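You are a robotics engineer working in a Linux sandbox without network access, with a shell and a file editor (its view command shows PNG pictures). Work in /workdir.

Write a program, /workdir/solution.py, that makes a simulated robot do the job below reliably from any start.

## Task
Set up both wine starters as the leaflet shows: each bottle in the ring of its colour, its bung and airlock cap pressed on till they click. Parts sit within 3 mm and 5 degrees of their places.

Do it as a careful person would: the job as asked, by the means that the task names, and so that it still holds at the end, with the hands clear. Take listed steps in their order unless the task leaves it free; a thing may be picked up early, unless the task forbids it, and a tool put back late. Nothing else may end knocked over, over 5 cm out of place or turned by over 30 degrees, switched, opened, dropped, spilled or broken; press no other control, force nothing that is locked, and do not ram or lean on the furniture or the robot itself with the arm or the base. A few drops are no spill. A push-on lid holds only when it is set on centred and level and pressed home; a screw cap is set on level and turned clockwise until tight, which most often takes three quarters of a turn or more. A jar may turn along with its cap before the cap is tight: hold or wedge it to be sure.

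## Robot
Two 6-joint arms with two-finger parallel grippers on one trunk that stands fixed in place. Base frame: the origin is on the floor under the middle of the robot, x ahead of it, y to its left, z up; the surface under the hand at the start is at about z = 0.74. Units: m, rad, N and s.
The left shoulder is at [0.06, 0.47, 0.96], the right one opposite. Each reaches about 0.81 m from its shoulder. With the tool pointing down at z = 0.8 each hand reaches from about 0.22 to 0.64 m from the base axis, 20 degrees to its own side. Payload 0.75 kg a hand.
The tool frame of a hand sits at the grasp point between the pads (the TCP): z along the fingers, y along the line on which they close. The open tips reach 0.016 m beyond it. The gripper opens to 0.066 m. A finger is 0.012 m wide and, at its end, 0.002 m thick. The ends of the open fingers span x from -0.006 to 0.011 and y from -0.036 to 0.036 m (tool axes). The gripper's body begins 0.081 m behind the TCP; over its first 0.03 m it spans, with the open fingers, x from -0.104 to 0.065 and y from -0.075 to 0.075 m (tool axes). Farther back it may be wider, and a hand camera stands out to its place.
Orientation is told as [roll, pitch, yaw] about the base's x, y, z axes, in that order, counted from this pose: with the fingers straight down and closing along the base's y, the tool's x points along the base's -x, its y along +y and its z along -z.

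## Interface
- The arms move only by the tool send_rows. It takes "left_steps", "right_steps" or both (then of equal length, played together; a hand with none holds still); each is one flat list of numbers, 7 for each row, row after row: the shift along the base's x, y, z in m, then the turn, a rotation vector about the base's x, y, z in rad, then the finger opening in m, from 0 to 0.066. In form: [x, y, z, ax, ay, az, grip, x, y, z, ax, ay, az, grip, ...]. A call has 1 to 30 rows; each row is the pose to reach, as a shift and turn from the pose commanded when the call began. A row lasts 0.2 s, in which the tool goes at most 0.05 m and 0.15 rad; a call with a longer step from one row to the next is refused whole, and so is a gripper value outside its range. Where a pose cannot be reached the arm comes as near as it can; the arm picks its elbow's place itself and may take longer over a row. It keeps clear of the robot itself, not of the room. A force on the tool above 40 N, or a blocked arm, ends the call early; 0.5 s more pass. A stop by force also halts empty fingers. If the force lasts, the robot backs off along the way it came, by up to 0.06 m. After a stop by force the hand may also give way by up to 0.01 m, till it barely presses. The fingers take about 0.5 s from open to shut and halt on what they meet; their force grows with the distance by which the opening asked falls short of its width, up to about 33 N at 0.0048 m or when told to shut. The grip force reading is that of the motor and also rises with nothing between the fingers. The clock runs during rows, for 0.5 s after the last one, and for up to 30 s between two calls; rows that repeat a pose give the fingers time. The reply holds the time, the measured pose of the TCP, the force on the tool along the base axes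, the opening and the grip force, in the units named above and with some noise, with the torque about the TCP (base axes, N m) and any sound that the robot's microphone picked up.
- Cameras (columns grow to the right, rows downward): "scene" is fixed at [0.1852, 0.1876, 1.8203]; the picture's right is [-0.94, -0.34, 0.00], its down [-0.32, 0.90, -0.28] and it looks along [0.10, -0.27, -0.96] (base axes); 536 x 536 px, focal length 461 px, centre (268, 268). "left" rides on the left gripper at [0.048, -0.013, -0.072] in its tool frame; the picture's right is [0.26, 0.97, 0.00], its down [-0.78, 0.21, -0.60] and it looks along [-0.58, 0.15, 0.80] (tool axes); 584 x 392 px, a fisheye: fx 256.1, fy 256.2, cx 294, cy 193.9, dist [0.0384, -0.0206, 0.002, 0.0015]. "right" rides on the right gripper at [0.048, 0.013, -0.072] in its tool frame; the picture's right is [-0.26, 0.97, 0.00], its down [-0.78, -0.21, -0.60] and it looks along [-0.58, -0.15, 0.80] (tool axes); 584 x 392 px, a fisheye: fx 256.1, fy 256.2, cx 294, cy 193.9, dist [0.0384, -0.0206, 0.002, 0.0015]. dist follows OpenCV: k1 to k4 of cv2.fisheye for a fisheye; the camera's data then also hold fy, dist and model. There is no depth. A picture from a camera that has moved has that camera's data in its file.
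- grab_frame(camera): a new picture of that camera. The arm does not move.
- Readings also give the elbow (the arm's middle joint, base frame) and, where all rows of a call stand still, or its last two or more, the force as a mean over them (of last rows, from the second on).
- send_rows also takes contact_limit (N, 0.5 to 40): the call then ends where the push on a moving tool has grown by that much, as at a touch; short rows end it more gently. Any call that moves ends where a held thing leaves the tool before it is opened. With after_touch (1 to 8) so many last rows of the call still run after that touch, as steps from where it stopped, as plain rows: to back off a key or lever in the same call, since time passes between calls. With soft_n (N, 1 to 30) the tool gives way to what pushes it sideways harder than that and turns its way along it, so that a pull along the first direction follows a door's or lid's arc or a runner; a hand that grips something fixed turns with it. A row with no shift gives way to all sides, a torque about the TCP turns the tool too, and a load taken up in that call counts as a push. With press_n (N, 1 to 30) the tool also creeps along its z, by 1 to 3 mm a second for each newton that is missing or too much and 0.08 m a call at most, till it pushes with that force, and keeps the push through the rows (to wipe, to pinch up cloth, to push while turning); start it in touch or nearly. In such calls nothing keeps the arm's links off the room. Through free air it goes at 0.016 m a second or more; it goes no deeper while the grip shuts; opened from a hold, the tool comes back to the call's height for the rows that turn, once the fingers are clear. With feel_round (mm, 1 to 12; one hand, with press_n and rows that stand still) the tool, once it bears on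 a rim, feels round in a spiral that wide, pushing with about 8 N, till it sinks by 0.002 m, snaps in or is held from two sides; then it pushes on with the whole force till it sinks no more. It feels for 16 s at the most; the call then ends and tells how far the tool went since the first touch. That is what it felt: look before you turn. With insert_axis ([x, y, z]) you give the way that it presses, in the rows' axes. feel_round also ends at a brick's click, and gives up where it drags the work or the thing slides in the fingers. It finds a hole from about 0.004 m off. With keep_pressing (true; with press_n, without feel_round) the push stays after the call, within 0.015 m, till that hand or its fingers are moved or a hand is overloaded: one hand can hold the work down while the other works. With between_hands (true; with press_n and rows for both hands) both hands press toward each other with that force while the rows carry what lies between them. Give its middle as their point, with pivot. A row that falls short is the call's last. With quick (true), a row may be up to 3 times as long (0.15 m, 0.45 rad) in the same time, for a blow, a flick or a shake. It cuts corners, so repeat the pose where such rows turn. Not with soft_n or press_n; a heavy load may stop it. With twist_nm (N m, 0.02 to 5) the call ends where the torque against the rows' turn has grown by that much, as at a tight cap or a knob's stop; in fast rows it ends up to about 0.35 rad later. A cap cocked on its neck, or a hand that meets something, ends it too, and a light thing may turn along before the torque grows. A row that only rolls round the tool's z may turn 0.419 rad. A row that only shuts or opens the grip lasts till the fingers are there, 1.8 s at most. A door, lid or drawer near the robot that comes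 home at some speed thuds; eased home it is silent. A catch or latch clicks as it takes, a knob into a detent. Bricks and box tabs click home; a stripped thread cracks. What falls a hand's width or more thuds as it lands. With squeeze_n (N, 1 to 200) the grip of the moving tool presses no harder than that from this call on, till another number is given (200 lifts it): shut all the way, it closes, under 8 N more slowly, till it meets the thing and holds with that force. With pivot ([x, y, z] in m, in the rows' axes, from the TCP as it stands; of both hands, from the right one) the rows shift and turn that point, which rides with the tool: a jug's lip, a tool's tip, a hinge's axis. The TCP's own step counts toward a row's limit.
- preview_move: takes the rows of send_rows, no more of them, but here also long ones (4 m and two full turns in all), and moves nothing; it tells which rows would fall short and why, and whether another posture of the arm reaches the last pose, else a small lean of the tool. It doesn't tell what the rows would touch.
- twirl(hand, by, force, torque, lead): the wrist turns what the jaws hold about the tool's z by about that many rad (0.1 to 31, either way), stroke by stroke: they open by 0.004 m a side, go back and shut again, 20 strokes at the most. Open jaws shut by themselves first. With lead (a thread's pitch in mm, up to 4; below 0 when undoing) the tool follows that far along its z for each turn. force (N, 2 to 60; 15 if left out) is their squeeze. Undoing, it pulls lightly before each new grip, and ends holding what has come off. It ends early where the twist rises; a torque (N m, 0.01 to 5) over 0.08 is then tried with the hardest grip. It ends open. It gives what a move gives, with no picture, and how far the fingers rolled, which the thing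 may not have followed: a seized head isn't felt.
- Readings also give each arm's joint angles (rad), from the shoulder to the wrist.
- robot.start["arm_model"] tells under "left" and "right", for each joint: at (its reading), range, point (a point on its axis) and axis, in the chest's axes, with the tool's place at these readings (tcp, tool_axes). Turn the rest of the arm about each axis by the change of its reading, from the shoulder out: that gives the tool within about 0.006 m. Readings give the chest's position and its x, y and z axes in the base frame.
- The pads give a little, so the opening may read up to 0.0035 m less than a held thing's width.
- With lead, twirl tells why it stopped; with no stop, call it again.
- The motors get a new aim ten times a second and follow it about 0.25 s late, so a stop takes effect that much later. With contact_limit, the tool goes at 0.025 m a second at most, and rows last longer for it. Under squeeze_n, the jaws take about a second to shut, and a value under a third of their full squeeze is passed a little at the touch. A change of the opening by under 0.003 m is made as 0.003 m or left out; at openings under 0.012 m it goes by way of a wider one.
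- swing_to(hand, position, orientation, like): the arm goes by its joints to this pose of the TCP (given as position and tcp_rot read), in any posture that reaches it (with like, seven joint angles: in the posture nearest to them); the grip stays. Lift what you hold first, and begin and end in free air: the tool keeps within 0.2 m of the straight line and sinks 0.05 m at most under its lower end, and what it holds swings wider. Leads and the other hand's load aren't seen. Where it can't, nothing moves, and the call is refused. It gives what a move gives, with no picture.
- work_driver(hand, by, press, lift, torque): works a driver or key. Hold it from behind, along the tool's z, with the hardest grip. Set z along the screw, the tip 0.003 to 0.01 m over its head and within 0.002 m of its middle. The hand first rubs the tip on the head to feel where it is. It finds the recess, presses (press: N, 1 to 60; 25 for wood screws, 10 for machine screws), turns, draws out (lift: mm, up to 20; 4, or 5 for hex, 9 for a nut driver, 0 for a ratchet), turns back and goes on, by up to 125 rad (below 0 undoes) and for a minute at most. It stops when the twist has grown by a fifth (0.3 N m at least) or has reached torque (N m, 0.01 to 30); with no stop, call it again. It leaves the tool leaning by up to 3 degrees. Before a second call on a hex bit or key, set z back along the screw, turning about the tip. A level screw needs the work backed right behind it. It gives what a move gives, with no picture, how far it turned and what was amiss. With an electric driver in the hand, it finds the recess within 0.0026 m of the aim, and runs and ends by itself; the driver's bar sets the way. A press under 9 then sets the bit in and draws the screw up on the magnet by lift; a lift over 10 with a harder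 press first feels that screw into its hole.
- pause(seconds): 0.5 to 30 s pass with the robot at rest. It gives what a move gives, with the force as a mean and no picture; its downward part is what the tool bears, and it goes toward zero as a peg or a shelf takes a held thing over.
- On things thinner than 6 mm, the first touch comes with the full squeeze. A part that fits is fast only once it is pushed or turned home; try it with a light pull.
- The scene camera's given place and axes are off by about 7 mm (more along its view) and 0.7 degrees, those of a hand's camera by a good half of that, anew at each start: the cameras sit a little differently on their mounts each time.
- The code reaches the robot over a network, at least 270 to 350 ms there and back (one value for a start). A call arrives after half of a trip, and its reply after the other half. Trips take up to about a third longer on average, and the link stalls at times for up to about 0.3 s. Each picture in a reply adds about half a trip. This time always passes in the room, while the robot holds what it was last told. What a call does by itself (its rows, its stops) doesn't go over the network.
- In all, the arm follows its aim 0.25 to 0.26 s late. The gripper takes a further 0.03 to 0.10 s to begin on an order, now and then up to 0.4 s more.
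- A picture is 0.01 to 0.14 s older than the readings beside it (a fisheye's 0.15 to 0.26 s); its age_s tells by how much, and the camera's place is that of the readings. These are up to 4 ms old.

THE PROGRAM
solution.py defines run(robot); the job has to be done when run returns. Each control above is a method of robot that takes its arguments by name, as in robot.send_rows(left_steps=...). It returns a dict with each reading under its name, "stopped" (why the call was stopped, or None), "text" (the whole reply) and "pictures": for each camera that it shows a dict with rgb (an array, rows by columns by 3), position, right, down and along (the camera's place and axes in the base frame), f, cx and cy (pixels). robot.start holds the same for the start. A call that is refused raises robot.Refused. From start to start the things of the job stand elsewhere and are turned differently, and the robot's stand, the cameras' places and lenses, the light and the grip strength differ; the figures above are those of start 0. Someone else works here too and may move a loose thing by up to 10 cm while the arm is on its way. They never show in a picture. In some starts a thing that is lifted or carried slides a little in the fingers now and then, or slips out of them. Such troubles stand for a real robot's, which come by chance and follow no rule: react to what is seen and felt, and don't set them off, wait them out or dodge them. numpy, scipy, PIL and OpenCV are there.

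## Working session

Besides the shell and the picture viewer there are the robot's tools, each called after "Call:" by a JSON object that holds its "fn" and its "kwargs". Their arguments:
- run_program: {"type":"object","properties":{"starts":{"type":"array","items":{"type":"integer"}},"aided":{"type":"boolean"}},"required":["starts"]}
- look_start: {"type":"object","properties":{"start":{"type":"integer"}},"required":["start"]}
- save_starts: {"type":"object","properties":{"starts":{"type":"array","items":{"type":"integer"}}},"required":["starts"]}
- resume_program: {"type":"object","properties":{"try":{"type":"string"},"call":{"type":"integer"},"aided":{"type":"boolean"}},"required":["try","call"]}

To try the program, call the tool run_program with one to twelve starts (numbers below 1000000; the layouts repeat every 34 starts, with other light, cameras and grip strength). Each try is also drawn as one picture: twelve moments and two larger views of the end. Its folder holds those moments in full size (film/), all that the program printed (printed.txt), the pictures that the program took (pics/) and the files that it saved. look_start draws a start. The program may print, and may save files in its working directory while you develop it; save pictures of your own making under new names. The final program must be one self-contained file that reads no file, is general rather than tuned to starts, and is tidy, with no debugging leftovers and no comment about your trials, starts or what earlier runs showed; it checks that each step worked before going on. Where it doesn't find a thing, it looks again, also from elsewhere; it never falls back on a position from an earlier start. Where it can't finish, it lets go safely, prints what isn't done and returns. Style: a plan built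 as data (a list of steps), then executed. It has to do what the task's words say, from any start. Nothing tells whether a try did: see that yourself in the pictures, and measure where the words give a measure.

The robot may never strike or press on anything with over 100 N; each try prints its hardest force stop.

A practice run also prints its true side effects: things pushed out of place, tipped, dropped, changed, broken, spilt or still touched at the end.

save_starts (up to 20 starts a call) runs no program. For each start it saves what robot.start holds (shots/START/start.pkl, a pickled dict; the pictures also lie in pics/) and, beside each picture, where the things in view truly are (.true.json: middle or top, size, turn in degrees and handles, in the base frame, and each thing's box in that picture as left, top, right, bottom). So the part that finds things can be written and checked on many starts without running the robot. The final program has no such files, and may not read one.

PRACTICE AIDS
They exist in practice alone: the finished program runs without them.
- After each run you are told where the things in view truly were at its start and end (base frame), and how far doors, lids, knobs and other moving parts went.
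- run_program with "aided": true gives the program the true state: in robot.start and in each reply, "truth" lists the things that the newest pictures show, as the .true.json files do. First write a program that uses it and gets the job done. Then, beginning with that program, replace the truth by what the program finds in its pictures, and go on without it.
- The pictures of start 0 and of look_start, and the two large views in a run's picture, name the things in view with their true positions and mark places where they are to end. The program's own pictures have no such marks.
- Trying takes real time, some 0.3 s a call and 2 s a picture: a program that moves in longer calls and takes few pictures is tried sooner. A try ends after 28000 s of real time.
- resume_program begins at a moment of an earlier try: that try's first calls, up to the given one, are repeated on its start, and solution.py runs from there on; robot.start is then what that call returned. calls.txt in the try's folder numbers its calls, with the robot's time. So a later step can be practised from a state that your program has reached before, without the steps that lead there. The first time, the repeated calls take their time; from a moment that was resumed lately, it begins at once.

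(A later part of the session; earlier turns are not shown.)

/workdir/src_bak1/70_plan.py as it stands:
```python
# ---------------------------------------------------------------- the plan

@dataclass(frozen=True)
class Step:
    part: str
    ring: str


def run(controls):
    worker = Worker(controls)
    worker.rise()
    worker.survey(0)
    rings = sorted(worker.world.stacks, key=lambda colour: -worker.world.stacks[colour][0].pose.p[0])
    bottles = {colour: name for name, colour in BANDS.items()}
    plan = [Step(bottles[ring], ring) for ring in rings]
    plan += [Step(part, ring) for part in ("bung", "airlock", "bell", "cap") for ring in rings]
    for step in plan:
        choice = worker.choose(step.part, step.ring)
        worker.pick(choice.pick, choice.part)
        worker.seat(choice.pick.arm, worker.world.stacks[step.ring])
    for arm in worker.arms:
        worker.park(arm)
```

```bash
cd /workdir; cat src/40_survey.py src/45_world.py
```

```text
# ---------------------------------------------------------------- calibration

def balance_colours(arm, views):
    """Set the camera's gains so that the table has its usual colour."""
    spots = grid(np.arange(0.24, 0.62, 0.01), np.arange(-0.45, 0.45, 0.01), [TABLE])
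    colours = np.vstack([sample(view.rgb, view.project(spots)[None])[0][view.sees(spots)] for view in views])
    tint = colours[:, 2] / (colours[:, 0] + 0.01)
    arm.balance = TABLE_COLOUR / np.median(colours[tint > np.median(tint)], axis=0)


def calibrate_mount(arm, views):
    """Find how the camera sits on the hand from where it sees the fingers."""
    fingers = Fingers(Pose(np.zeros(3)))
    for view in views:
        view.pose, view.fingers = arm.mount, []
    motions = freedom([4 * MM, 4 * MM, 5.5 * MM], [0.3 * DEG] * 3, arm.mount.p, arm.mount.R)
    move([fingers], search([fingers], motions[:, :3], views))
    fit([([fingers], motions)], views)
    share = support(fingers, views)
    arm.mount = fingers.pose.inverse() @ arm.mount
    for view in views:
        view.place()
    if share < 0.6:
        raise Trouble(f"the {arm.side} camera does not show its fingers")


def calibrate_arms(arms, views, sightings):
    """Fit the arms' errors and the things' places on the table to sightings, which are triples
    of a view, a thing and the direction to its middle in the camera's axes."""
    things = list(dict.fromkeys(thing for _, thing, _ in sightings))
    view_of, thing_of = np.array([(views.index(view), things.index(thing)) for view, thing, _ in sightings]).T
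    directions = np.array([sighting[2] for sighting in sightings])
    middles = np.array([thing.middle for thing in things])

    def unpack(values):
        errors = ERRORS_USUAL + ERRORS_SPREAD * values[:18].reshape(2, 9)
        return dict(zip(arms, errors)), np.pad(values[18:].reshape(-1, 2), [(0, 0), (0, 1)]) * 0.03

    def misses(values, outlier):
        errors, shifts = unpack(values)
        cameras = [view.arm.pose(view.q, errors[view.arm]) @ view.arm.mount for view in views]
        places, axes = np.array([c.p for c in cameras])[view_of], np.array([c.R for c in cameras])[view_of]
        miss = unit((middles + shifts)[thing_of] - places) - np.einsum("nij,nj->ni", axes, directions)
        miss /= (1 + (norm(miss)[:, None] / outlier) ** 2) ** 0.4
        return np.r_[miss.ravel() / (0.25 * DEG), values]

    values = np.r_[np.ravel([(arm.errors - ERRORS_USUAL) / ERRORS_SPREAD for arm in arms]), np.zeros(2 * len(things))]
    for outlier in (3 * DEG, 0.6 * DEG):
        values = least_squares(misses, values, args=(outlier,), ftol=1e-4).x
    errors, shifts = unpack(values)
    for arm in arms:
        arm.errors = errors[arm]
    for thing, shift in zip(things, shifts):
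        thing.pose = thing.pose.shifted(shift)
    for view in views:
        view.place()
    return things


def sighting(view, thing, middle):
    return view, thing, unit(view.pose.inverse() @ middle)


# ---------------------------------------------------------------- finding things

CELL = 3 * MM
MAP_X, MAP_Y = np.arange(0.14, 0.9, CELL), np.arange(-0.62, 0.66, CELL)
# Red less green and green less blue, as shares of the brightness, and the brightness; their spreads.
# The brightness of pale parts is counted against their surroundings, so that shade does not hide them.
LOOKS = {
    "table": ((-0.16, -0.16, 0.36), (0.08, 0.08, 0.17)),
    "purple": ((0.28, -0.42, 0.3), (0.15, 0.22, 0.3)),
    "yellow": ((0.24, 0.75, 0.47), (0.15, 0.25, 0.35)),
    "plum bottle": ((0.15, -0.06, 0.3), (0.11, 0.12, 0.25)),
    "apple bottle": ((0.23, 0.44, 0.45), (0.12, 0.17, 0.3)),
    "bung": ((0.73, 0.18, 0.35), (0.2, 0.12, 0.3)),
    "cap": ((1.17, 0.06, 0.3), (0.28, 0.14, 0.3)),
    "airlock": ((-0.13, -0.07, 1.8), (0.09, 0.09, 0.5)),
    "bell": ((-0.03, -0.02, 1.8), (0.09, 0.1, 0.5)),
    "paper": ((0, 0.01, 0.78), (0.08, 0.1, 0.35)),
    "block": ((0.16, 0.2, 0.5), (0.07, 0.08, 0.2)),
}
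BANDS = {"plum bottle": "purple", "apple bottle": "yellow"}
SHOWS_AT = {"bung": [0.02], "cap": [0.009], "bell": [0.016], "airlock": [0.05, 0.018]}  # heights over the table
LEAST_SUPPORT = {"plum bottle": 0.35, "apple bottle": 0.35, "airlock": 0.39, "bell": 0.56}
LEAFLET_WIDTH, LEAFLET_DEPTH, LEAFLET_HEIGHT = 0.42, 0.193, 0.265


def likeness(rgb, look):
    """How much colours resemble a look, from 0 to 1."""
    red, green, blue = np.moveaxis(rgb, -1, 0)
    light = (red + green + blue) / 3
    features = [(red - green) / (light + 0.04), (green - blue) / (light + 0.04), light]
    if look in ("airlock", "bell"):
        around = cv2.medianBlur(np.uint8(light.clip(0.1, 1) * 255), 35) / 255
        features[2] = np.minimum(light / around, LOOKS[look][0][2])
    distance = sum(((value - usual) / spread) ** 2 for value, usual, spread in zip(features, *LOOKS[look]))
    return 1 / (1 + distance ** 3)


class TableMap:
    """Level layers above the table that tell in what share of the views a place has some look."""

    def __init__(self, views):
        self.views, self.layers = views, {}
        pixels = grid(np.arange(0, 392, 4), np.arange(0, 584, 4))[:, ::-1]
        self.clear = [view.sees(view.pose.p + 0.3 * view.rays(pixels)).reshape(98, 146).astype(np.float32)
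                      for view in views]

    def singly(self, look, height):
        """For each view, the layer's likeness to a look, and where the view shows the layer."""
        if height not in self.layers:
            spots = grid(MAP_X, MAP_Y, [TABLE + height]).reshape(len(MAP_X), len(MAP_Y), 3).astype(np.float32)
            pixels = [view.project(spots) for view in self.views]
            self.layers = {height: [(view.colours(at), (sample(clear, at / 4) > 0.9) & view.covers(at))
                                    for view, clear, at in zip(self.views, self.clear, pixels)]}
        return [(likeness(colours, look) * shown, shown) for colours, shown in self.layers[height]]

    def layer(self, look, height):
        total, count = np.sum(self.singly(look, height), axis=0)
        return total / (count + 0.7)


def averaged(layer, inside, reach):
    """The mean of a layer over a region round each place; inside tells which offsets it holds."""
    offsets = np.arange(-round(reach / CELL), round(reach / CELL) + 1) * CELL
    kernel = inside(*np.meshgrid(offsets, offsets, indexing="ij")).astype(np.float32)
    return cv2.filter2D(layer, -1, kernel / kernel.sum(), borderType=cv2.BORDER_CONSTANT)


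def over_disc(layer, outer, inner=0.0):
    return averaged(layer, lambda x, y: (np.hypot(x, y) <= outer) & (np.hypot(x, y) >= inner), outer)


def over_strip(layer, heading, ahead, aside):
    """The mean over offsets that lie in one range ahead and in another to either side."""
    def inside(x, y):
        forward, across = x * np.cos(heading) + y * np.sin(heading), np.abs(y * np.cos(heading) - x * np.sin(heading))
        return (forward >= ahead[0]) & (forward <= ahead[1]) & (across >= aside[0]) & (across <= aside[1])
    return averaged(layer, inside, np.hypot(np.abs(ahead).max(), aside[1]))


def summits(score, least, count=1):
    """The best places of a map, on the table."""
    rows, columns = np.nonzero((score == ndimage.maximum_filter(score, 9)) & (score > least))
    order = np.argsort(-score[rows, columns])[:count]
    return [np.array([MAP_X[row], MAP_Y[column], TABLE]) for row, column in zip(rows[order], columns[order])]


def ring_score(layer):
    return over_disc(layer, 0.044, 0.036) - over_disc(layer, 0.027) - over_disc(layer, 0.062, 0.053)


def best_turned(score, headings, least):
    """The pose on the table where a score, which is a map for each heading, is highest."""
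    heading = max(headings, key=lambda heading: score(heading).max())
    return [Pose(place, about_z(heading)) for place in summits(score(heading), least)]


def find_furniture(table):
    """The leaflet, by the foot of its face, and the drilled block."""
    bare, paper, wood = table.layer("table", 0), table.layer("paper", 0), table.layer("block", 0.026)
    half, slope = LEAFLET_WIDTH / 2, unit([LEAFLET_HEIGHT, 0, LEAFLET_DEPTH / 2])
    tent = np.array([[-slope[0], 0, slope[2], 0], [*slope, LEAFLET_DEPTH * slope[0]],
                     [0, 1, 0, half], [0, -1, 0, half], [0, 0, 1, LEAFLET_HEIGHT]])

    def leaflet_score(heading):
        face = over_strip(paper, heading, (0.003, 0.02), (0, half))
        before = over_strip(bare, heading, (-0.02, -0.003), (0, half))
        beside = over_strip(paper, heading, (0, 0.02), (half + 0.005, half + 0.04))
        return face * before * (1 - beside) ** 2

    def block_score(heading):
        return over_strip(wood, heading, (-0.028, 0.028), (0, 0.06))

    leaflets = best_turned(leaflet_score, np.arange(-76, 77, 2) * DEG, 0.2)
    blocks = best_turned(block_score, np.arange(0, 180, 6) * DEG, 0.3)
    return [Block(pose, tent) for pose in leaflets] + [Block(pose, box_faces(0.056, 0.12, 0.028)) for pose in blocks]


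def candidates(name, table):
    """Places where a thing of that name may stand, the likeliest first."""
    if name.endswith("ring"):
        places = summits(ring_score(table.layer(name.split()[0], 0.027)), 0.15, 2)
        return [place + (BOARD_TOP - TABLE) * UP for place in places]
    if name in BANDS:
        score = over_disc(table.layer(name, 0.06), 0.024) * over_disc(table.layer(BANDS[name], 0.138), 0.02)
        return summits(score, 0.02, 3)
    radius, places = Thing(name, None).radius, []
    on_bare = 0.3 + over_disc(table.layer("table", 0), 0.04, 0.025)
    for layer in (table.layer(name, height) for height in SHOWS_AT[name]):
        score = over_disc(layer, 0.8 * radius) - over_disc(layer, 2.2 * radius, 1.6 * radius)
        places += summits(score * on_bare, 0.1, 6)
    return places


def resting_poses(name, place, step=30 * DEG):
    """The ways in which a part may rest with its middle over a place, the usual one first."""
    part = Thing(name, Pose(place))
    yield part.pose
    if name in SHOWS_AT:
        yield Pose(place + part.height * UP, about_y(np.pi))
        for heading in np.arange(0, 2 * np.pi, step):
            axes = about_z(heading) @ about_y(np.pi / 2)
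            yield Pose(place + part.radius * UP - part.height / 2 * axes[:, 2], axes)


def on_table(thing, spread):
    """The freedom of a thing that rests on the table."""
    if abs(thing.pose.axis[2]) > 0.7:
        return freedom([spread, spread, 1 * MM], [0.7 * DEG, 0.7 * DEG, 0], thing.pose.p)
    return freedom([spread, spread, 1 * MM], [0, 6 * DEG, 12 * DEG], thing.middle, about_z(bearing(thing.pose.axis)))


def nearest_views(place, views, hiding=(), count=5):
    views = [view for view in views if view.sees(place[None] + 0.02 * UP, hiding)[0]]
    return sorted(views, key=lambda view: norm(view.pose.p - place))[:count]


def showing(thing, views, others):
    """How well a thing shows where it is taken to be; from 1 on it counts as seen."""
    return support(thing, views, others) / LEAST_SUPPORT.get(thing.name, 0.5)


def locate(thing, motions, views, others):
    """Fit a thing to the views and tell how well it shows in them."""
    move([thing], search([thing], motions, views, others))
    fit([([thing], motions)], views, others)
    return showing(thing, views, others)


def identify(name, place, views, others):
    """How well a thing of that name shows near a place, and the thing, resting as fits best."""
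    best = 0, None
    for pose in resting_poses(name, place):
        thing = Thing(name, pose)
        shown = locate(thing, on_table(thing, 5 * MM), views, others)
        if shown > best[0] + 0.1:
            best = shown, thing
        if shown > 1.4:
            break
    return best


def calibrate(arms, views):
    """Calibrate both arms and cameras: roughly by the rings, then by the red parts as well."""
    for arm in arms:
        own = [view for view in views if view.arm is arm]
        balance_colours(arm, own)
        calibrate_mount(arm, own)
    table, sightings = TableMap(views), []
    for colour in BANDS.values():
        found = [(view, place) for view, (layer, _) in zip(views, table.singly(colour, 0.027))
                 for place in summits(ring_score(layer), 0.42)]
        if len(found) < 3:
            raise Trouble(f"the {colour} ring is not to be seen")
        middle = np.median([place for _, place in found], axis=0)
        ring = Thing(colour + " ring", Pose(middle + (BOARD_TOP - TABLE) * UP))
        sightings += [sighting(view, ring, place + 0.025 * UP) for view, place in found]
    marks = calibrate_arms(arms, views, sightings)
    table, sightings = TableMap(views), []
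    marks += [Thing(name, Pose(place)) for name in ("bung", "cap") for place in candidates(name, table)[:2]]
    for view, mark in itertools.product(views, marks):
        copy = replace(mark)
        if view.sees(mark.middle[None])[0] and locate(copy, freedom([4 * MM, 4 * MM, 0]), [view], ()) > 1.4:
            sightings.append(sighting(view, mark, copy.middle))
    if len(sightings) < 16:
        raise Trouble("too little is to be seen to calibrate the arms")
    calibrate_arms(arms, views, sightings)


# ---------------------------------------------------------------- what stands where

@dataclass(frozen=True)
class Fitting:
    """How a part is held and seated. Heights are of its foot over the foot of the thing below."""
    count: int
    grip: float  # the height on the part at which the pads take it
    width: float  # its width there
    rim: float  # where it meets the rim of its seat
    home: float  # where it ends
    play: float  # how near to the middle it is brought before it is put in
    force: float  # the hardest push that it gets
    squeeze: float = 8  # the grip in which it is carried
    pitch: float = 35  # the best angle between the fingers and its axis, in degrees
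    clicks: bool = False
    drop: float = 0.0  # how far above home it is let go
    weight: float = 0.0


BOTTLE = Fitting(1, 138 * MM, 39 * MM, 18 * MM, 0.0, 1.0 * MM, 6, squeeze=200, pitch=18, weight=4.8)
FITTINGS = {
    "plum bottle": BOTTLE,
    "apple bottle": BOTTLE,
    "bung": Fitting(2, 26 * MM, 36 * MM, 158 * MM, 142 * MM, 0.8 * MM, 34, clicks=True),
    "airlock": Fitting(2, 56 * MM, 34 * MM, 29 * MM, 5 * MM, 0.7 * MM, 6, pitch=30),
    "bell": Fitting(2, 27 * MM, 22 * MM, 78 * MM, 34 * MM, 0.7 * MM, 3, drop=28 * MM),
    "cap": Fitting(2, 9 * MM, 43 * MM, 78 * MM, 68 * MM, 0.6 * MM, 34, clicks=True),
}
PLATFORM = Block(Pose(np.array([-0.13, 0, 0])), box_faces(0.6, 1.3, 0.85))


def home_pose(name, seat):
    return seat.pose @ Pose(FITTINGS[name].home * UP)


def top_of(stack):
    """The thing in a stack that takes the next part."""
    return next(thing for thing in reversed(stack) if thing.name != "bell")


def next_for(stack):
    """The name of the part that a stack needs next, or None."""
    bottle = next(name for name, colour in BANDS.items() if stack[0].name.startswith(colour))
    return (bottle, "bung", "airlock", "bell", "cap", None)[len(stack) - 1]


def at_home(part, seat):
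    proper = Thing(part.name, home_pose(part.name, seat))
    return norm(part.middle - proper.middle) < 3 * MM and angle_between(part.pose.axis, proper.pose.axis) < 4 * DEG


def entered(part, stack):
    """Whether a part is the one that a stack needs and has its foot in the seat."""
    foot = top_of(stack).pose.inverse() @ part.pose.p
    return part.name == next_for(stack) and norm(level(foot)) < 5 * MM and foot[2] < FITTINGS[part.name].rim - 2 * MM


def on_seat(thing, spread, tilt):
    """The freedom of a thing in a ring or on another part."""
    return freedom([spread] * 3, [tilt, tilt, 0], thing.middle)


class World:
    """The loose parts, the obstacles, and each ring with the parts that are seated on it."""

    def __init__(self):
        self.stacks = {colour: [] for colour in BANDS.values()}
        self.loose, self.board, self.furniture, self.bare = [], None, [], None

    @property
    def things(self):
        return [thing for stack in self.stacks.values() for thing in stack] + self.loose

    def obstacles(self, *excepted):
        everything = (*self.things, PLATFORM, self.board, *self.furniture)
        return [each for each in everything if each is not None and each not in excepted]

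    def missing(self, name):
        return FITTINGS[name].count - sum(thing.name == name for thing in self.things)

    def take_stock(self, views):
        """Find everything anew. What was seated stays so while it is seen in its place."""
        table, fresh = TableMap(views), World()
        fresh.furniture, fresh.bare = find_furniture(table), over_disc(table.layer("table", 0), 0.04)
        rings = [ring for colour in self.stacks for ring in fresh.find(colour + " ring", 1, table, views, 0.55)]
        if len(rings) < 2 or abs(norm(rings[0].pose.p - rings[1].pose.p) - 0.14) > 0.012:
            raise Trouble("the board is not to be seen")
        first, second = (ring.pose.p for ring in rings)
        board = Pose(np.r_[(first + second)[:2] / 2, TABLE], about_z(bearing(second - first)))
        fresh.board = Block(board, box_faces(0.27, 0.12, BOARD_TOP - TABLE))
        for ring, (colour, stack) in zip(rings, self.stacks.items()):
            fresh.stacks[colour] = standing([ring], len(stack), views)
        for name in FITTINGS:
            fresh.loose += fresh.find(name, fresh.missing(name), table, views)
        for stack in fresh.stacks.values():
            fresh.look_on_top(stack, views)
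        return fresh

    def find(self, name, count, table, views, least=1):
        """Up to so many things of a name, those that show best."""
        found = []
        for place in candidates(name, table) if count else ():
            if self.board and self.board.distance(place + 7 * MM * UP) < 0:
                place = level(place) + BOARD_TOP * UP
            near = nearest_views(place, views, self.furniture)
            taken = [*self.things, *self.furniture, *(thing for shown, thing in found if shown > 1.4)]
            wanted = sum(shown > 1.4 for shown, _ in found) < count
            if wanted and len(near) > 1 and all(other.distance(place + 0.03 * UP) > 0.004 for other in taken):
                shown, thing = identify(name, place, near, self.things)
                rivals = [pair for pair in found if thing and norm(pair[1].middle - thing.middle) < 2 * thing.radius]
                if shown > max([least, *(other for other, _ in rivals)]):
                    found = [pair for pair in found if pair not in rivals] + [(shown, thing)]
        return [thing for _, thing in sorted(found, key=lambda pair: -pair[0])[:count]]

    def look_on_top(self, stack, views):
        """Look for a missing part on the stack that needs it, where it may have come to rest."""
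        name, seat = next_for(stack), top_of(stack)
        if name and self.missing(name):
            parts = [Thing(name, seat.pose @ Pose(height * UP)) for height in (FITTINGS[name].home, FITTINGS[name].rim)]
            near = nearest_views(parts[0].middle, views, count=7)
            shown = [locate(part, on_seat(part, 3 * MM, 4 * DEG), near, self.hiding(part)) for part in parts]
            if max(shown) > 1:
                self.loose.append(parts[np.argmax(shown)])

    def hiding(self, part):
        """The things that can hide a part; the bell shows through the airlock."""
        return [thing for thing in self.things if (part.name, thing.name) != ("bell", "airlock")]

    def free_places(self):
        """Places on the bare table with room round them."""
        places = grid(MAP_X[::10], MAP_Y[::10], [TABLE])
        free = (self.bare[::10, ::10].ravel() > 0.6) & (np.abs(places[:, 0] - 0.42) < 0.19)
        for other in self.obstacles():
            free &= other.distance(places + 0.01 * UP) > 0.055
        return places[free]


def standing(stack, length, views):
    """Build a stack up from its ring to a length, as far as the views show its parts."""
    while len(stack) < length:
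        part = Thing(next_for(stack), home_pose(next_for(stack), top_of(stack)))
        near, motions = nearest_views(part.middle, views, count=7), on_seat(part, 2 * MM, 0.4 * DEG)
        if len(stack) == 1:
            shown = locate(part, motions, near, stack)
        else:
            shown = 1 if part.name == "bell" else locate(replace(part), motions, near, stack)
        if shown < 0.6:
            break
        stack.append(part)
    return stack
```

```bash
cd /workdir; cat src/50_space.py src/70_plan.py
```

```text
# ---------------------------------------------------------------- keeping clear

# The hand's body and camera as spheres (x, y, z, radius) in the tool frame, in millimetres.
HAND_BODY = np.array([(x, y, -96, 18) for x in (-20, 20) for y in (-60, -36, -12, 12, 36, 60)]
                     + [(x, y, -96, 18) for x in (-45, -67, -88) for y in (-7, 7)]
                     + [(50, y, -88, 21) for y in (-12, 12)] + [(0, 0, z, 46) for z in (-135, -168, -200)]) * MM
FINGER = np.array([(x, y, 16 - back, 0.5 + back / 25) for back in (0, 7, 15, 25, 37, 51, 67, 83)
                   for x in (7.3 + 0.25 * back, 3 - 0.05 * back, -1.3 - 0.36 * back)
                   for y in (0.5 + back / 25, 2 + 0.4 * back)]) * MM
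ROOM = 25 * MM  # the clearance kept on the way


def spheres(arm, q, gap, held=None):
    """Centres and radii that cover the fingers, the hand, the arm and a held part."""
    tool, _, (shoulder, _, elbow, wrist, _, _) = arm.chain(q + arm.deviation(q))
    local = [(FINGER + [0, gap / 2, 0, 0]) * [1, side, 1, 1] for side in (-1, 1)] + [HAND_BODY]
    if held:
        local.append(np.pad(held.pose @ held.surface, [(0, 0), (0, 1)]))
    local = np.vstack(local)
    links = np.vstack([np.linspace(wrist, elbow, 7), np.linspace(elbow, shoulder, 6)[1:3]])
    return np.vstack([tool @ local[:, :3], links]), np.r_[local[:, 3], np.full(len(links), 0.048)]


def clearances(arm, path, gap, obstacles, held=None):
    """The least distance to the table and to obstacles at each of some joint positions."""
    centres, radii = map(np.array, zip(*(spheres(arm, q, gap, held) for q in path)))
    least = centres[..., 2] - TABLE - radii
    least[:, :2 * len(FINGER)] += 12 * MM  # fingertips may come close to the table
    for obstacle in obstacles:
        least = np.minimum(least, obstacle.distance(centres) - radii)
    return least.min(1)


class Limb:
    """An arm, at one or more joint positions, as an obstacle for the other."""

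    def __init__(self, arm, *path):
        self.centres, self.radii = map(np.concatenate, zip(*(spheres(arm, q, OPEN, arm.held) for q in path or [arm.q])))

    def distance(self, points):
        gaps = cdist(points.reshape(-1, 3), self.centres) - self.radii
        return gaps.min(1).reshape(points.shape[:-1]) - 10 * MM


def raised(arm, q, height):
    """A straight way up to a height, drawn toward the shoulder or away from it as reach demands."""
    start = arm.pose(q)
    if start.p[2] > height - 0.01:
        return []
    inward = unit(level(arm.shoulder - start.p))
    paths = [arm.line(start, start.shifted((height - start.p[2]) * UP + pull * inward))
             for pull in (0, 0.03, -0.03, 0.06, -0.06, 0.1, 0.15)]
    return min(filter(None, paths), key=lambda path: max(strain(path[-1]), strain(q) + 0.3), default=None)


def sweeps(arm, start, goal):
    """Ways between two joint positions: round the shoulder with the tool steady, then by the joints."""
    count = int(np.abs(goal - start).max() / 0.035) + 3
    ends = [arm.pose(q) for q in (start, goal)]
    turns = [arm.heading(pose.p) for pose in ends]
    first, last = (pose.turned(about_z(-angle), arm.shoulder) for pose, angle in zip(ends, turns))
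    spin = bearing(last.R[:, 1]) - bearing(first.R[:, 1])
    spin = (spin + np.pi) % (2 * np.pi) - np.pi
    lean = rotvec(about_z(-spin) @ last.R @ first.R.T)
    path = [arm.solve(Pose(first.p + share * (last.p - first.p), about_z(share * spin) @ turn(share * lean) @ first.R)
                      .turned(about_z(turns[0] + share * (turns[1] - turns[0])), arm.shoulder))
            for share in np.linspace(0, 1, count)]
    if all(q is not None for q in path) and np.abs(np.diff(path, axis=0)).max() < 0.35:
        yield path[1:]
    yield list(np.linspace(start, goal, count)[1:])


def route(arm, goal, obstacles):
    """The lowest way to joint positions that keeps clear, as legs: up, across and down."""
    best, best_lack = None, np.inf
    for height in np.r_[0, np.arange(0.84, 1.25, 0.04)]:
        up, down = raised(arm, arm.q, height), raised(arm, goal, height)
        if up is None or down is None or (height and not up and not down):
            continue
        for across in sweeps(arm, [arm.q, *up][-1], [goal, *down][-1]):
            legs = [leg for leg in (up, across, [goal, *down][-2::-1] if down else []) if len(leg)]
            path = [arm.q, *itertools.chain(*legs)]
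            poses = [arm.pose(q) for q in path]
            if arm.held and arm.held.name in BANDS and min((pose @ arm.held.pose).axis[2] for pose in poses) < 0.97:
                continue
            clear = clearances(arm, path, arm.gap, obstacles, arm.held)
            gone = np.r_[0, np.cumsum(norm(np.diff([pose.p for pose in poses], axis=0)))]
            wanted = np.minimum(ROOM, np.minimum(clear[0] + 0.1 * gone, clear[-1] + 0.1 * (gone[-1] - gone)))
            lack = (wanted - clear).max()
            if lack < 2 * MM:
                return legs
            if lack < best_lack and np.all(clear > np.minimum(wanted - 4 * MM, 10 * MM)):
                best, best_lack = legs, lack
    if best is None:
        raise Trouble(f"there is no free way for the {arm.side} arm")
    return best


# ---------------------------------------------------------------- choosing holds and outlooks

BACK_OFF, LIFT = 75 * MM, 45 * MM
# Angles between the fingers and a part's axis, in degrees; beyond 65 a part cannot be seated.
PITCHES = (35, 44, 27, 18, 55, 8, 65, -5, -25, -40, -55, 90, 115, 130, 145, -90, -115, -130, -145)


@dataclass
class Hold:
    cost: float
    arm: Arm
    tool: Pose


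def backed(tool, way=BACK_OFF):
    return tool @ Pose(-way * UP)


def opening_for(name):
    return min(FITTINGS[name].width + 22 * MM, OPEN)


def strain(q):
    """A cost for joint positions that are near their ends, stretch the elbow or twist the wrist."""
    margin = np.minimum(q - JOINTS_LOW, JOINTS_HIGH - q)
    return 16 * np.sum(np.maximum([0.25, 0.25, 0.5, 0.25, 0.25, 0.25] - margin, 0) ** 2) + 0.15 * abs(q[3]) + 0.1 * abs(q[5])


def grasp_for(name, pitch):
    """The pose of the tool in the frame of a part that it holds with its fingers at a pitch."""
    axes = tool_axes(0, pitch * DEG)
    return Pose(FITTINGS[name].grip * UP - axes @ PAD, axes)


def best_hold(arm, name, pose, grasp, obstacles, random, margin=0.06):
    """The best way round its axis for an arm to have a part at a pose in a grasp, or None."""
    if norm(pose.p - arm.shoulder) > 0.86:
        return None
    options = []
    for spin in np.arange(0, 360, 10) * DEG:
        tool = pose @ Pose(np.zeros(3), about_z(spin)) @ grasp
        if tool.R[2, 2] < -0.35 and abs(tool.R[2, 1]) < 0.25:
            ends = (tool, tool.shifted(LIFT * UP), backed(tool), backed(tool, BACK_OFF / 2))
            path = list(itertools.takewhile(lambda q: q is not None, (arm.solve(end, margin) for end in ends)))
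            if len(path) == len(ends):
                options.append((max(map(strain, path)) + 4 * abs(tool.R[2, 1]) + random(), tool, path))
    best = None
    for cost, tool, path in sorted(options, key=lambda option: option[0]):
        if best and cost > best.cost:
            break
        clear = clearances(arm, path, opening_for(name), obstacles).min()
        cost += 5 * max(1 - clear / ROOM, 0) ** 2
        if clear > 5 * MM and (not best or cost < best.cost):
            best = Hold(cost, arm, tool)
    return best


def best_move(arms, part, target, obstacles, seated, random):
    """The cheapest pair of holds that takes a part to a target pose in one grip, or None."""
    best, least = None, np.inf
    costs = sorted((min(abs(pitch - FITTINGS[part.name].pitch) / 22, 3), pitch) for pitch in PITCHES)
    for (cost, pitch), arm in itertools.product(costs, arms):
        if cost < least - 0.7 and not (seated and abs(pitch) > 65):
            grasp = grasp_for(part.name, pitch)
            pick = best_hold(arm, part.name, part.pose, grasp, obstacles[0], random)
            place = pick and best_hold(arm, part.name, target, grasp, obstacles[1], random)
            if place and cost + pick.cost + place.cost < least:
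                best, least = (pick, place), cost + pick.cost + place.cost
    return best and Move(least, part, target, seated, *best)


@dataclass
class Move:
    cost: float
    part: Thing
    target: Pose
    seats: bool
    pick: Hold
    place: Hold


def outlook(arm, point, across, obstacles, hiding, random):
    """Joint positions from which an arm's camera sees a point, at an angle to a direction, or None."""
    options = []
    for azimuth, rise, distance, (aside, tip) in itertools.product(
            np.arange(0, 360, 15) * DEG, (24, 36, 50), (0.16, 0.21, 0.27, 0.35), ((0, 16), (-25, 12), (25, 12))):
        sight = about_z(azimuth) @ about_y(rise * DEG)[:, 0]
        crossing = abs(np.cross(unit(level(sight)), across)[2])
        if crossing > 0.55 and sight @ level(point - arm.shoulder) > -0.1:
            cost = 3 * (1 - crossing) + 8 * distance + rise / 40 + abs(aside) / 60 + random()
            options.append((cost, point - distance * sight, tool_axes(azimuth + aside * DEG, (90 - rise - tip) * DEG)))
    best, least = None, np.inf
    for cost, eye, axes in sorted(options, key=lambda option: option[0]):
        q = arm.solve(Pose(eye - axes @ arm.mount.p, axes)) if cost < least else None
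        if q is not None and cost + strain(q) < least:
            seen = not any(other.pierced(point + [[0, 0, 0.012], [0, 0, -0.012]], eye).any() for other in hiding)
            if seen and clearances(arm, [q], OPEN, obstacles)[0] > ROOM:
                best, least = q, cost + strain(q)
    return best


# ---------------------------------------------------------------- the plan

@dataclass(frozen=True)
class Step:
    """A part that is to be seated on what stands in the ring of a colour."""
    part: str
    ring: str

    def done(self, world):
        return any(thing.name == self.part for thing in world.stacks[self.ring])

    def __str__(self):
        return f"{self.part} at the {self.ring} ring"


PLAN = [
    Step("plum bottle", "purple"), Step("apple bottle", "yellow"),
    Step("bung", "purple"), Step("bung", "yellow"),
    Step("airlock", "purple"), Step("airlock", "yellow"),
    Step("bell", "purple"), Step("bell", "yellow"),
    Step("cap", "purple"), Step("cap", "yellow"),
]
TRIES = 9  # for each step


def run(controls):
    worker, tries, sure = Worker(controls), Counter(), False

    def undone():
        return [step for step in PLAN if not step.done(worker.world)]

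    while undone() and tries[undone()[0]] < TRIES:
        step = undone()[0]
        worker.variety = min(tries[step] / 3, 1)
        tries[step] += 1
        try:
            if not sure:
                worker.survey()
                sure = True
            if step == undone()[0]:
                worker.advance(step.part, worker.world.stacks[step.ring])
        except (Trouble, controls.Refused) as trouble:
            print(f"Trouble with the {step}: {trouble}")
            sure = False
    for _ in range(3):
        try:
            worker.withdraw()
            break
        except (Trouble, controls.Refused) as trouble:
            print(f"Trouble in clearing the hands: {trouble}")
    print("Not done: " + "; ".join(map(str, undone())) if undone() else "Both wine starters are set up.")
```

```bash
cd /workdir; cat src/60_skills.py
```

```text
# ---------------------------------------------------------------- seating a part

HARDEST = 35  # the force reading at which pressing ends


def in_hand(tool):
    """The freedom of a part between the pads: it may slide along them and swing about the grip."""
    return freedom([2.5 * MM, 0.7 * MM, 2.5 * MM], [1 * DEG, 4 * DEG, 1 * DEG], tool @ PAD, tool.R)


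def carrying(arm, planned, target):
    """The pose near a planned one in which the tool has its part at a target."""
    part = planned @ arm.held.pose
    return Pose(target.p, turn_onto(part.axis, target.axis) @ part.R) @ arm.held.pose.inverse()


class Lowering:
    """A hand lowers its part to a target on the table."""

    def __init__(self, hold, target):
        self.arm, self.planned, self.target = hold.arm, hold.tool, target
        self.robot, self.name = self.arm.robot, self.arm.held.name
        self.fitting, self.clicks = FITTINGS[self.name], self.robot.clicks

    @property
    def foot(self):
        return self.arm.held.pose.p

    def position(self):
        """Where the part's foot is, counted from its target."""
        return self.arm.pose() @ self.foot - self.target.p

    def goal(self, height):
        """The tool pose that has the part's foot at a height."""
        return carrying(self.arm, self.planned, self.target.shifted(height * UP))

    def press(self, end, limit):
        """Go down toward a height, pushing harder at each stall, till a click or a limit of force."""
        arm, bias = self.arm, self.arm.bias
        force, height = 0, self.position()[2]
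        while force <= limit and self.robot.clicks == self.clicks and norm(arm.force) < HARDEST:
            arm.payload = self.fitting.weight - force
            arm.step(self.goal(max(height - 4 * MM, end)), self.foot)
            force += 3 * (self.position()[2] > height - 1 * MM)
            height = min(height, self.position()[2])
        arm.bias = bias


class Seating(Lowering):
    """One hand puts its part on a seat while the other hand's camera watches from the side."""

    def __init__(self, hold, stack, world):
        super().__init__(hold, None)
        self.seat, self.world = top_of(stack), world
        self.column = stack[1:] or stack[:1]  # the things that stand as one under the part
        self.offset = Pose(np.zeros(3))  # what the watching camera's reckoned pose is off by

    def position(self):
        """Where the part's foot is in the frame of the seat."""
        return self.seat.pose.inverse() @ (self.arm.pose() @ self.foot)

    def goal(self, height):
        return carrying(self.arm, self.planned, self.seat.pose @ Pose(height * UP))

    def measure(self, spread):
        """Fit the part, the column and the watching camera to a picture from each hand."""
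        views = own, side = self.robot.look(self.arm, self.robot.other(self.arm))
        tool, seat, reckoned, shifts = self.arm.pose(), self.seat, side.pose, freedom([spread] * 3)
        side.pose = reckoned @ self.offset
        part = Thing(self.name, tool @ self.arm.held.pose)
        others, column = [*self.world.things, part], [thing for thing in self.column if thing.name != "bell"]
        move([part], search([part], in_hand(tool), [own]))
        anchors = [part]
        if sum(map(len, outlines(column, [own], others))) > 60:
            move(self.column, search(column, shifts, [own], others))
            anchors += column
        move([side], -search(anchors, shifts, [side], others))
        move(self.column, search(column, shifts, views, others))
        fit([([part], in_hand(tool)), (self.column, on_seat(seat, spread, 0.4 * DEG)),
             ([side], freedom([spread] * 3, [0.3 * DEG] * 3, part.middle))], views, others)
        if min(showing(thing, views, others) for thing in (part, seat)) < 0.6:
            raise Trouble(f"the {self.name} and the {seat.name} do not show as they should")
        self.offset, self.arm.held.pose = reckoned.inverse() @ side.pose, tool.inverse() @ part.pose

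    def approach(self):
        self.measure(5 * MM)
        self.arm.glide(self.goal(self.fitting.rim + 13 * MM), 0.25)
        self.measure(2 * MM)

    def enter(self):
        """Bring the foot past the rim; where it lands on the rim, lift it and aim again."""
        arm, rim, play = self.arm, self.fitting.rim, self.fitting.play
        for _ in range(8):
            arm.settle(self.goal(rim + 4 * MM), self.foot, 1.5 * play)
            self.measure(1.5 * MM)
            arm.settle(self.goal(rim + 3 * MM), self.foot, play)
            bias = arm.bias
            if self.sink():
                return
            arm.bias = bias
            arm.glide(self.goal(rim + 7 * MM), 0.2)
        raise Trouble(f"the {self.name} does not go into the {self.seat.name}")

    def sink(self):
        """Go down in small steps and tell whether the foot got past the rim without stalling on it."""
        rim, stalls = self.fitting.rim, 0
        for _ in range(8):
            height = self.position()[2]
            if height < rim - 3 * MM or stalls == 3:
                break
            self.arm.step(self.goal(min(height, rim + 3 * MM) - 3.5 * MM), self.foot)
            stalls += height - 0.8 * MM < self.position()[2] < rim + 1.5 * MM
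        return self.position()[2] < rim - 3 * MM

    def finish(self):
        """Press the part home, or bring it to the middle of where it is let go."""
        fitting = self.fitting
        if fitting.drop:
            height = fitting.home + fitting.drop + fitting.grip - (self.arm.held.pose.inverse() @ PAD)[2]
            self.arm.glide(self.goal(height + 3 * MM), 0.15)
            self.measure(1.5 * MM)
            self.arm.settle(self.goal(height), self.foot, fitting.play)
        else:
            if fitting.clicks:
                self.arm.grip(0)
            self.press(fitting.home, fitting.force)

    def inspect(self, part):
        """See that a part that was let go sits at home."""
        views = own, side = self.robot.look(self.arm, self.robot.other(self.arm))
        side.pose, part.pose = side.pose @ self.offset, home_pose(self.name, self.seat)
        others, shifts = self.world.hiding(part), freedom([2 * MM] * 3)
        for view in views:
            move([view], -search([*self.column, part], shifts, [view], others))
        fit([([part], on_seat(part, 1.5 * MM, 2 * DEG)), (self.column, on_seat(self.seat, 1.5 * MM, 0.4 * DEG)),
             ([own], freedom([2 * MM] * 3, [0.3 * DEG] * 3, part.middle))], views, others)
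        if showing(part, views, others) < 0.6 or not at_home(part, self.seat):
            raise Trouble(f"the {self.name} does not sit right on the {self.seat.name}")


# ---------------------------------------------------------------- skills

# Stations of the left hand as x, y, z, twist and pitch; those of the right hand are mirrored.
PARK = (0.26, 0.47, 1.1, 0, 0)
TOUR = ((0.22, 0.31, 1.06, 1.0, -0.12), (0.20, -0.05, 1.06, 0.95, 0.22), (0.37, 0.24, 1.06, 0.6, 0.08),
        (0.45, 0.20, 1.06, 1.05, -0.28), (0.48, 0.19, 1.06, -0.26, 0.02), (0.41, 0.28, 1.06, -0.8, -0.38),
        (0.49, 0.40, 1.06, -1.2, -0.37))
AWKWARD = 3.5  # the cost from which a part is rather set down and taken anew


def station(arm, x, y, z, twist, pitch):
    side = np.sign(arm.shoulder[1])
    place = np.array([x, side * y, z])
    return arm.solve(Pose(place, tool_axes(arm.heading(place) + side * twist, pitch)))


class Worker:
    """The robot's skills. Each checks its outcome and raises Trouble if that is amiss."""

    def __init__(self, controls):
        self.robot, self.world = Robot(controls), World()
        self.arms, self.random = self.robot.arms, np.random.default_rng(0)
        self.variety = 0.0  # how much looks and holds differ from the usual ones, up to 1

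    def whim(self):
        return self.variety * self.random.uniform(0, 1.5)

    def travel(self, arm, goal):
        if goal is None:
            raise Trouble(f"the {arm.side} arm does not reach")
        if np.abs(goal - arm.q).max() > 0.03:
            for leg in route(arm, goal, [*self.world.obstacles(), Limb(self.robot.other(arm))]):
                arm.follow(leg, 0.6 if arm.held else 1.0)

    def park(self, arm):
        self.travel(arm, station(arm, *PARK))

    def rise(self):
        """Lift both hands from any posture by the shoulder, then swing them aside."""
        for arm in self.arms:
            path = [arm.q]
            while arm.pose(path[-1]).p[2] < 1.06 and len(path) < 90:
                path.append(path[-1] + [0, -0.02, 0, 0, 0.02 * (path[-1][4] < 2), 0])
            arm.follow(path)
        for arm in sorted(self.arms, key=lambda arm: norm(arm.pose().p - arm.pose(station(arm, *PARK)).p)):
            arm.swing(station(arm, *PARK))

    def withdraw(self):
        """Empty both hands safely and take them clear of the table."""
        for arm in sorted(self.arms, key=lambda arm: arm.held is not None):
            arm.payload = arm.held and FITTINGS[arm.held.name].weight or 0.0
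            if arm.held:
                self.put_away(arm)
            elif clearances(arm, [arm.q], arm.gap, self.world.things)[0] < ROOM:
                self.back_off(arm)
            try:
                self.park(arm)
            except Trouble:
                if not any(each.held for each in self.arms):
                    self.rise()

    def tour(self, variety):
        """Pictures of the table from both hands, from stations that vary by so much."""
        views = []
        for arm in self.arms:
            arm.grip(OPEN)
            for values in (*TOUR, PARK):
                change = variety * self.random.uniform(-1, 1, 5) * [0.03, 0.04, 0, 0.3, 0.1] * (values != PARK)
                q = station(arm, *(values + change))
                if q is not None:
                    arm.follow(np.linspace(arm.q, q, 20)[1:])
                    views += self.robot.look(arm)
        return views

    def survey(self):
        """Take stock with empty hands; look again from elsewhere if something is missing."""
        first = self.world.board is None
        self.rise() if first else self.withdraw()
        views = self.tour(self.variety)
        if first:
            calibrate(self.arms, views)
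        world = self.world.take_stock(views)
        if any(map(world.missing, FITTINGS)):
            world = self.world.take_stock(views + self.tour(1))
        self.world = world

    def find_again(self, arm, part, spread):
        motions = np.hstack([on_table(part, spread), freedom([0, 0, spread / 2])])
        if locate(part, motions, self.robot.look(arm), self.world.things) < 1:
            raise Trouble(f"the {part.name} is not where it was")

    def grips(self, arm):
        return abs(arm.gap - FITTINGS[arm.held.name].width) < 6 * MM

    def check_hold(self, arm):
        """See that the part is in the hand, and how it sits there."""
        name, views = arm.held.name, self.robot.look(arm)
        tool = arm.pose()
        part = Thing(name, tool @ arm.held.pose)
        if not self.grips(arm) or not any(locate(part, size * in_hand(tool), views, ()) > 0.8 for size in (1, 2.5)):
            raise Trouble(f"the {name} is not in the hand as it should be")
        arm.held.pose = tool.inverse() @ part.pose

    def grasp(self, hold, part):
        """Close in on a part, looking at each stage, and take hold of it."""
        arm, fitting = hold.arm, FITTINGS[part.name]
        grasp = part.pose.inverse() @ hold.tool
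        self.park(self.robot.other(arm))
        self.travel(arm, arm.solve(backed(hold.tool)))
        arm.grip(opening_for(part.name))
        for spread, way in ((6 * MM, BACK_OFF / 2), (3 * MM, 4 * MM)):
            self.find_again(arm, part, spread)
            arm.glide(backed(part.pose @ grasp, way), 0.3)
        self.find_again(arm, part, 2 * MM)
        arm.settle(part.pose @ grasp, PAD, fitting.play)
        arm.grip(0, fitting.squeeze)
        held = arm.pose().inverse() @ part.pose
        arm.held = Thing(part.name, held.shifted([0, -(held @ (fitting.grip * UP))[1], 0]))
        self.world.loose.remove(part)
        self.check_hold(arm)

    def pick(self, hold, part):
        arm = hold.arm
        self.grasp(hold, part)
        arm.payload = FITTINGS[part.name].weight
        arm.glide(arm.pose().shifted(LIFT * UP), 0.25)
        self.check_hold(arm)

    def back_off(self, arm):
        """Draw the hand back along its fingers, as far as the arm allows."""
        paths = (arm.line(arm.pose(), backed(arm.pose(), share * BACK_OFF)) for share in (1, 0.6, 0.3))
        arm.follow(next(filter(None, paths), [arm.q]), 0.3)

    def let_go(self, arm):
        """Open the hand and draw it back; returns the part where it was left."""
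        part = Thing(arm.held.name, arm.pose() @ arm.held.pose)
        arm.bear(0)
        arm.held = None
        self.world.loose.append(part)
        arm.grip(opening_for(part.name))
        self.back_off(arm)
        return part

    def set_down(self, hold, target):
        """Lower the held part till the table bears it, and let go."""
        arm, lowering = hold.arm, Lowering(hold, target)
        self.travel(arm, arm.solve(lowering.goal(LIFT)))
        arm.glide(lowering.goal(7 * MM), 0.25)
        arm.settle(lowering.goal(4 * MM), lowering.foot, 1 * MM)
        lowering.press(-4 * MM, 0 if not lowering.fitting.weight else 3)
        self.let_go(arm)

    def put_away(self, arm):
        """Empty a hand: let go of what is borne already, set anything else down on a free place."""
        part = Thing(arm.held.name, arm.pose() @ arm.held.pose)
        borne = (part.pose @ part.surface)[:, 2].min() < TABLE + 8 * MM
        if borne or not self.grips(arm) or any(entered(part, stack) for stack in self.world.stacks.values()):
            self.let_go(arm)
            return
        places = sorted(self.world.free_places(), key=lambda place: norm(place - part.pose.p))
        for target in itertools.chain(map(Pose, places), *(resting_poses(part.name, place) for place in places[:20])):
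            hold = best_hold(arm, part.name, target, arm.held.pose.inverse(), self.world.obstacles(), self.whim)
            if hold:
                self.set_down(hold, target)
                return
        raise Trouble(f"there is no place for the {part.name}")

    def watch(self, hold, seat):
        """Bring the free hand to where it sees the top of a seat across the other hand's view."""
        arm, helper = hold.arm, self.robot.other(hold.arm)
        point = seat.pose @ ((seat.height + (30 if arm.held.name in BANDS else 5) * MM) * UP)
        tools = (hold.tool, hold.tool.shifted(LIFT * UP), backed(hold.tool))
        busy = Limb(arm, arm.q, *(q for q in map(arm.solve, tools) if q is not None))
        hiding = [thing for thing in self.world.things if norm(level(thing.pose.p - point)) > 0.02]
        self.travel(helper, outlook(helper, point, unit(level(point - (hold.tool @ arm.mount).p)),
                                    [*self.world.obstacles(), busy], hiding + self.world.furniture, self.whim))

    def seat(self, arm, stack):
        """Put the held part on top of a stack."""
        name, seat = arm.held.name, top_of(stack)
        target = home_pose(name, seat).shifted(FITTINGS[name].drop * UP)
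        obstacles = self.world.obstacles(*stack[-2:])
        hold = best_hold(arm, name, target, arm.held.pose.inverse(), obstacles, self.whim, 0.03)
        if hold is None:
            raise Trouble(f"the {name} cannot be seated as it is held")
        self.travel(arm, arm.solve(hold.tool.shifted(LIFT * UP)))
        self.watch(hold, seat)
        seating = Seating(hold, stack, self.world)
        seating.approach()
        seating.enter()
        self.conclude(seating, stack)

    def reseat(self, part, stack):
        """Take a part that rests in its seat once more and press it home."""
        obstacles = self.world.obstacles(part, *stack[-2:])
        choice = best_move(self.arms, part, part.pose, (obstacles, obstacles), True, self.whim)
        if choice is None:
            raise Trouble(f"the {part.name} cannot be reached")
        self.grasp(choice.pick, part)
        self.watch(choice.pick, top_of(stack))
        seating = Seating(choice.pick, stack, self.world)
        seating.measure(3 * MM)
        self.conclude(seating, stack)

    def conclude(self, seating, stack):
        seating.finish()
        part = self.let_go(seating.arm)
        seating.inspect(part)
        if not self.has_clicked(part):
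            raise Trouble(f"the {part.name} has not clicked")
        self.accept(part, stack)
        self.park(self.robot.other(seating.arm))

    def has_clicked(self, part):
        """Whether a click was heard for a part, if it is one that needs it."""
        counted = sum(FITTINGS[each.name].clicks for stack in self.world.stacks.values() for each in stack[1:])
        return self.robot.clicks >= counted + FITTINGS[part.name].clicks or not FITTINGS[part.name].clicks

    def accept(self, part, stack):
        part.pose = home_pose(part.name, top_of(stack))
        self.world.loose.remove(part)
        stack.append(part)

    def choose(self, name, stack):
        """The move that takes a loose part to a stack or, failing a good one, nearer to it."""
        target = home_pose(name, top_of(stack)).shifted(FITTINGS[name].drop * UP)
        side = np.sign(2 * stack[0].pose.p[1] - sum(each[0].pose.p[1] for each in self.world.stacks.values()))
        parts = sorted((part for part in self.world.loose if part.name == name), key=lambda part: -side * part.pose.p[1])
        options = []
        for rank, part in enumerate(parts):
            obstacles = self.world.obstacles(part), self.world.obstacles(part, *stack[-2:])
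            direct = best_move(self.arms, part, target, obstacles, True, self.whim)
            options += [(direct.cost + 2 * rank, direct)] if direct else []
            if min((cost for cost, _ in options), default=np.inf) < AWKWARD:
                break
            options += [(cost + 2 * rank, first) for cost, first in self.relays(part, target, obstacles)]
        if not options:
            raise Trouble(f"no {name} is in sight and in reach")
        return min(options, key=lambda option: option[0])[1]

    def relays(self, part, target, obstacles):
        """Moves that set a part down where it can be taken on to a target, with the cost of both."""
        def remoteness(place):
            return max(norm(place - arm.shoulder) for arm in self.arms)

        for place in sorted(self.world.free_places(), key=remoteness)[:24]:
            poses = list(resting_poses(part.name, place, 45 * DEG))
            for pose in poses[2:] if part.pose.axis[2] < -0.5 else poses[:1]:
                second = best_move(self.arms, Thing(part.name, pose), target, obstacles, True, self.whim)
                first = second and best_move(self.arms, part, pose, obstacles[:1] * 2, False, self.whim)
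                if first:
                    yield first.cost + second.cost + AWKWARD, first

    def advance(self, name, stack):
        """Do the next thing that brings a part of that name onto a stack."""
        part = next((part for part in self.world.loose if entered(part, stack)), None)
        if part and at_home(part, top_of(stack)) and self.has_clicked(part):
            self.accept(part, stack)
        elif part:
            self.reseat(part, stack)
        else:
            choice = self.choose(name, stack)
            self.pick(choice.pick, choice.part)
            if choice.seats:
                self.seat(choice.pick.arm, stack)
            else:
                self.set_down(choice.place, choice.target)
```

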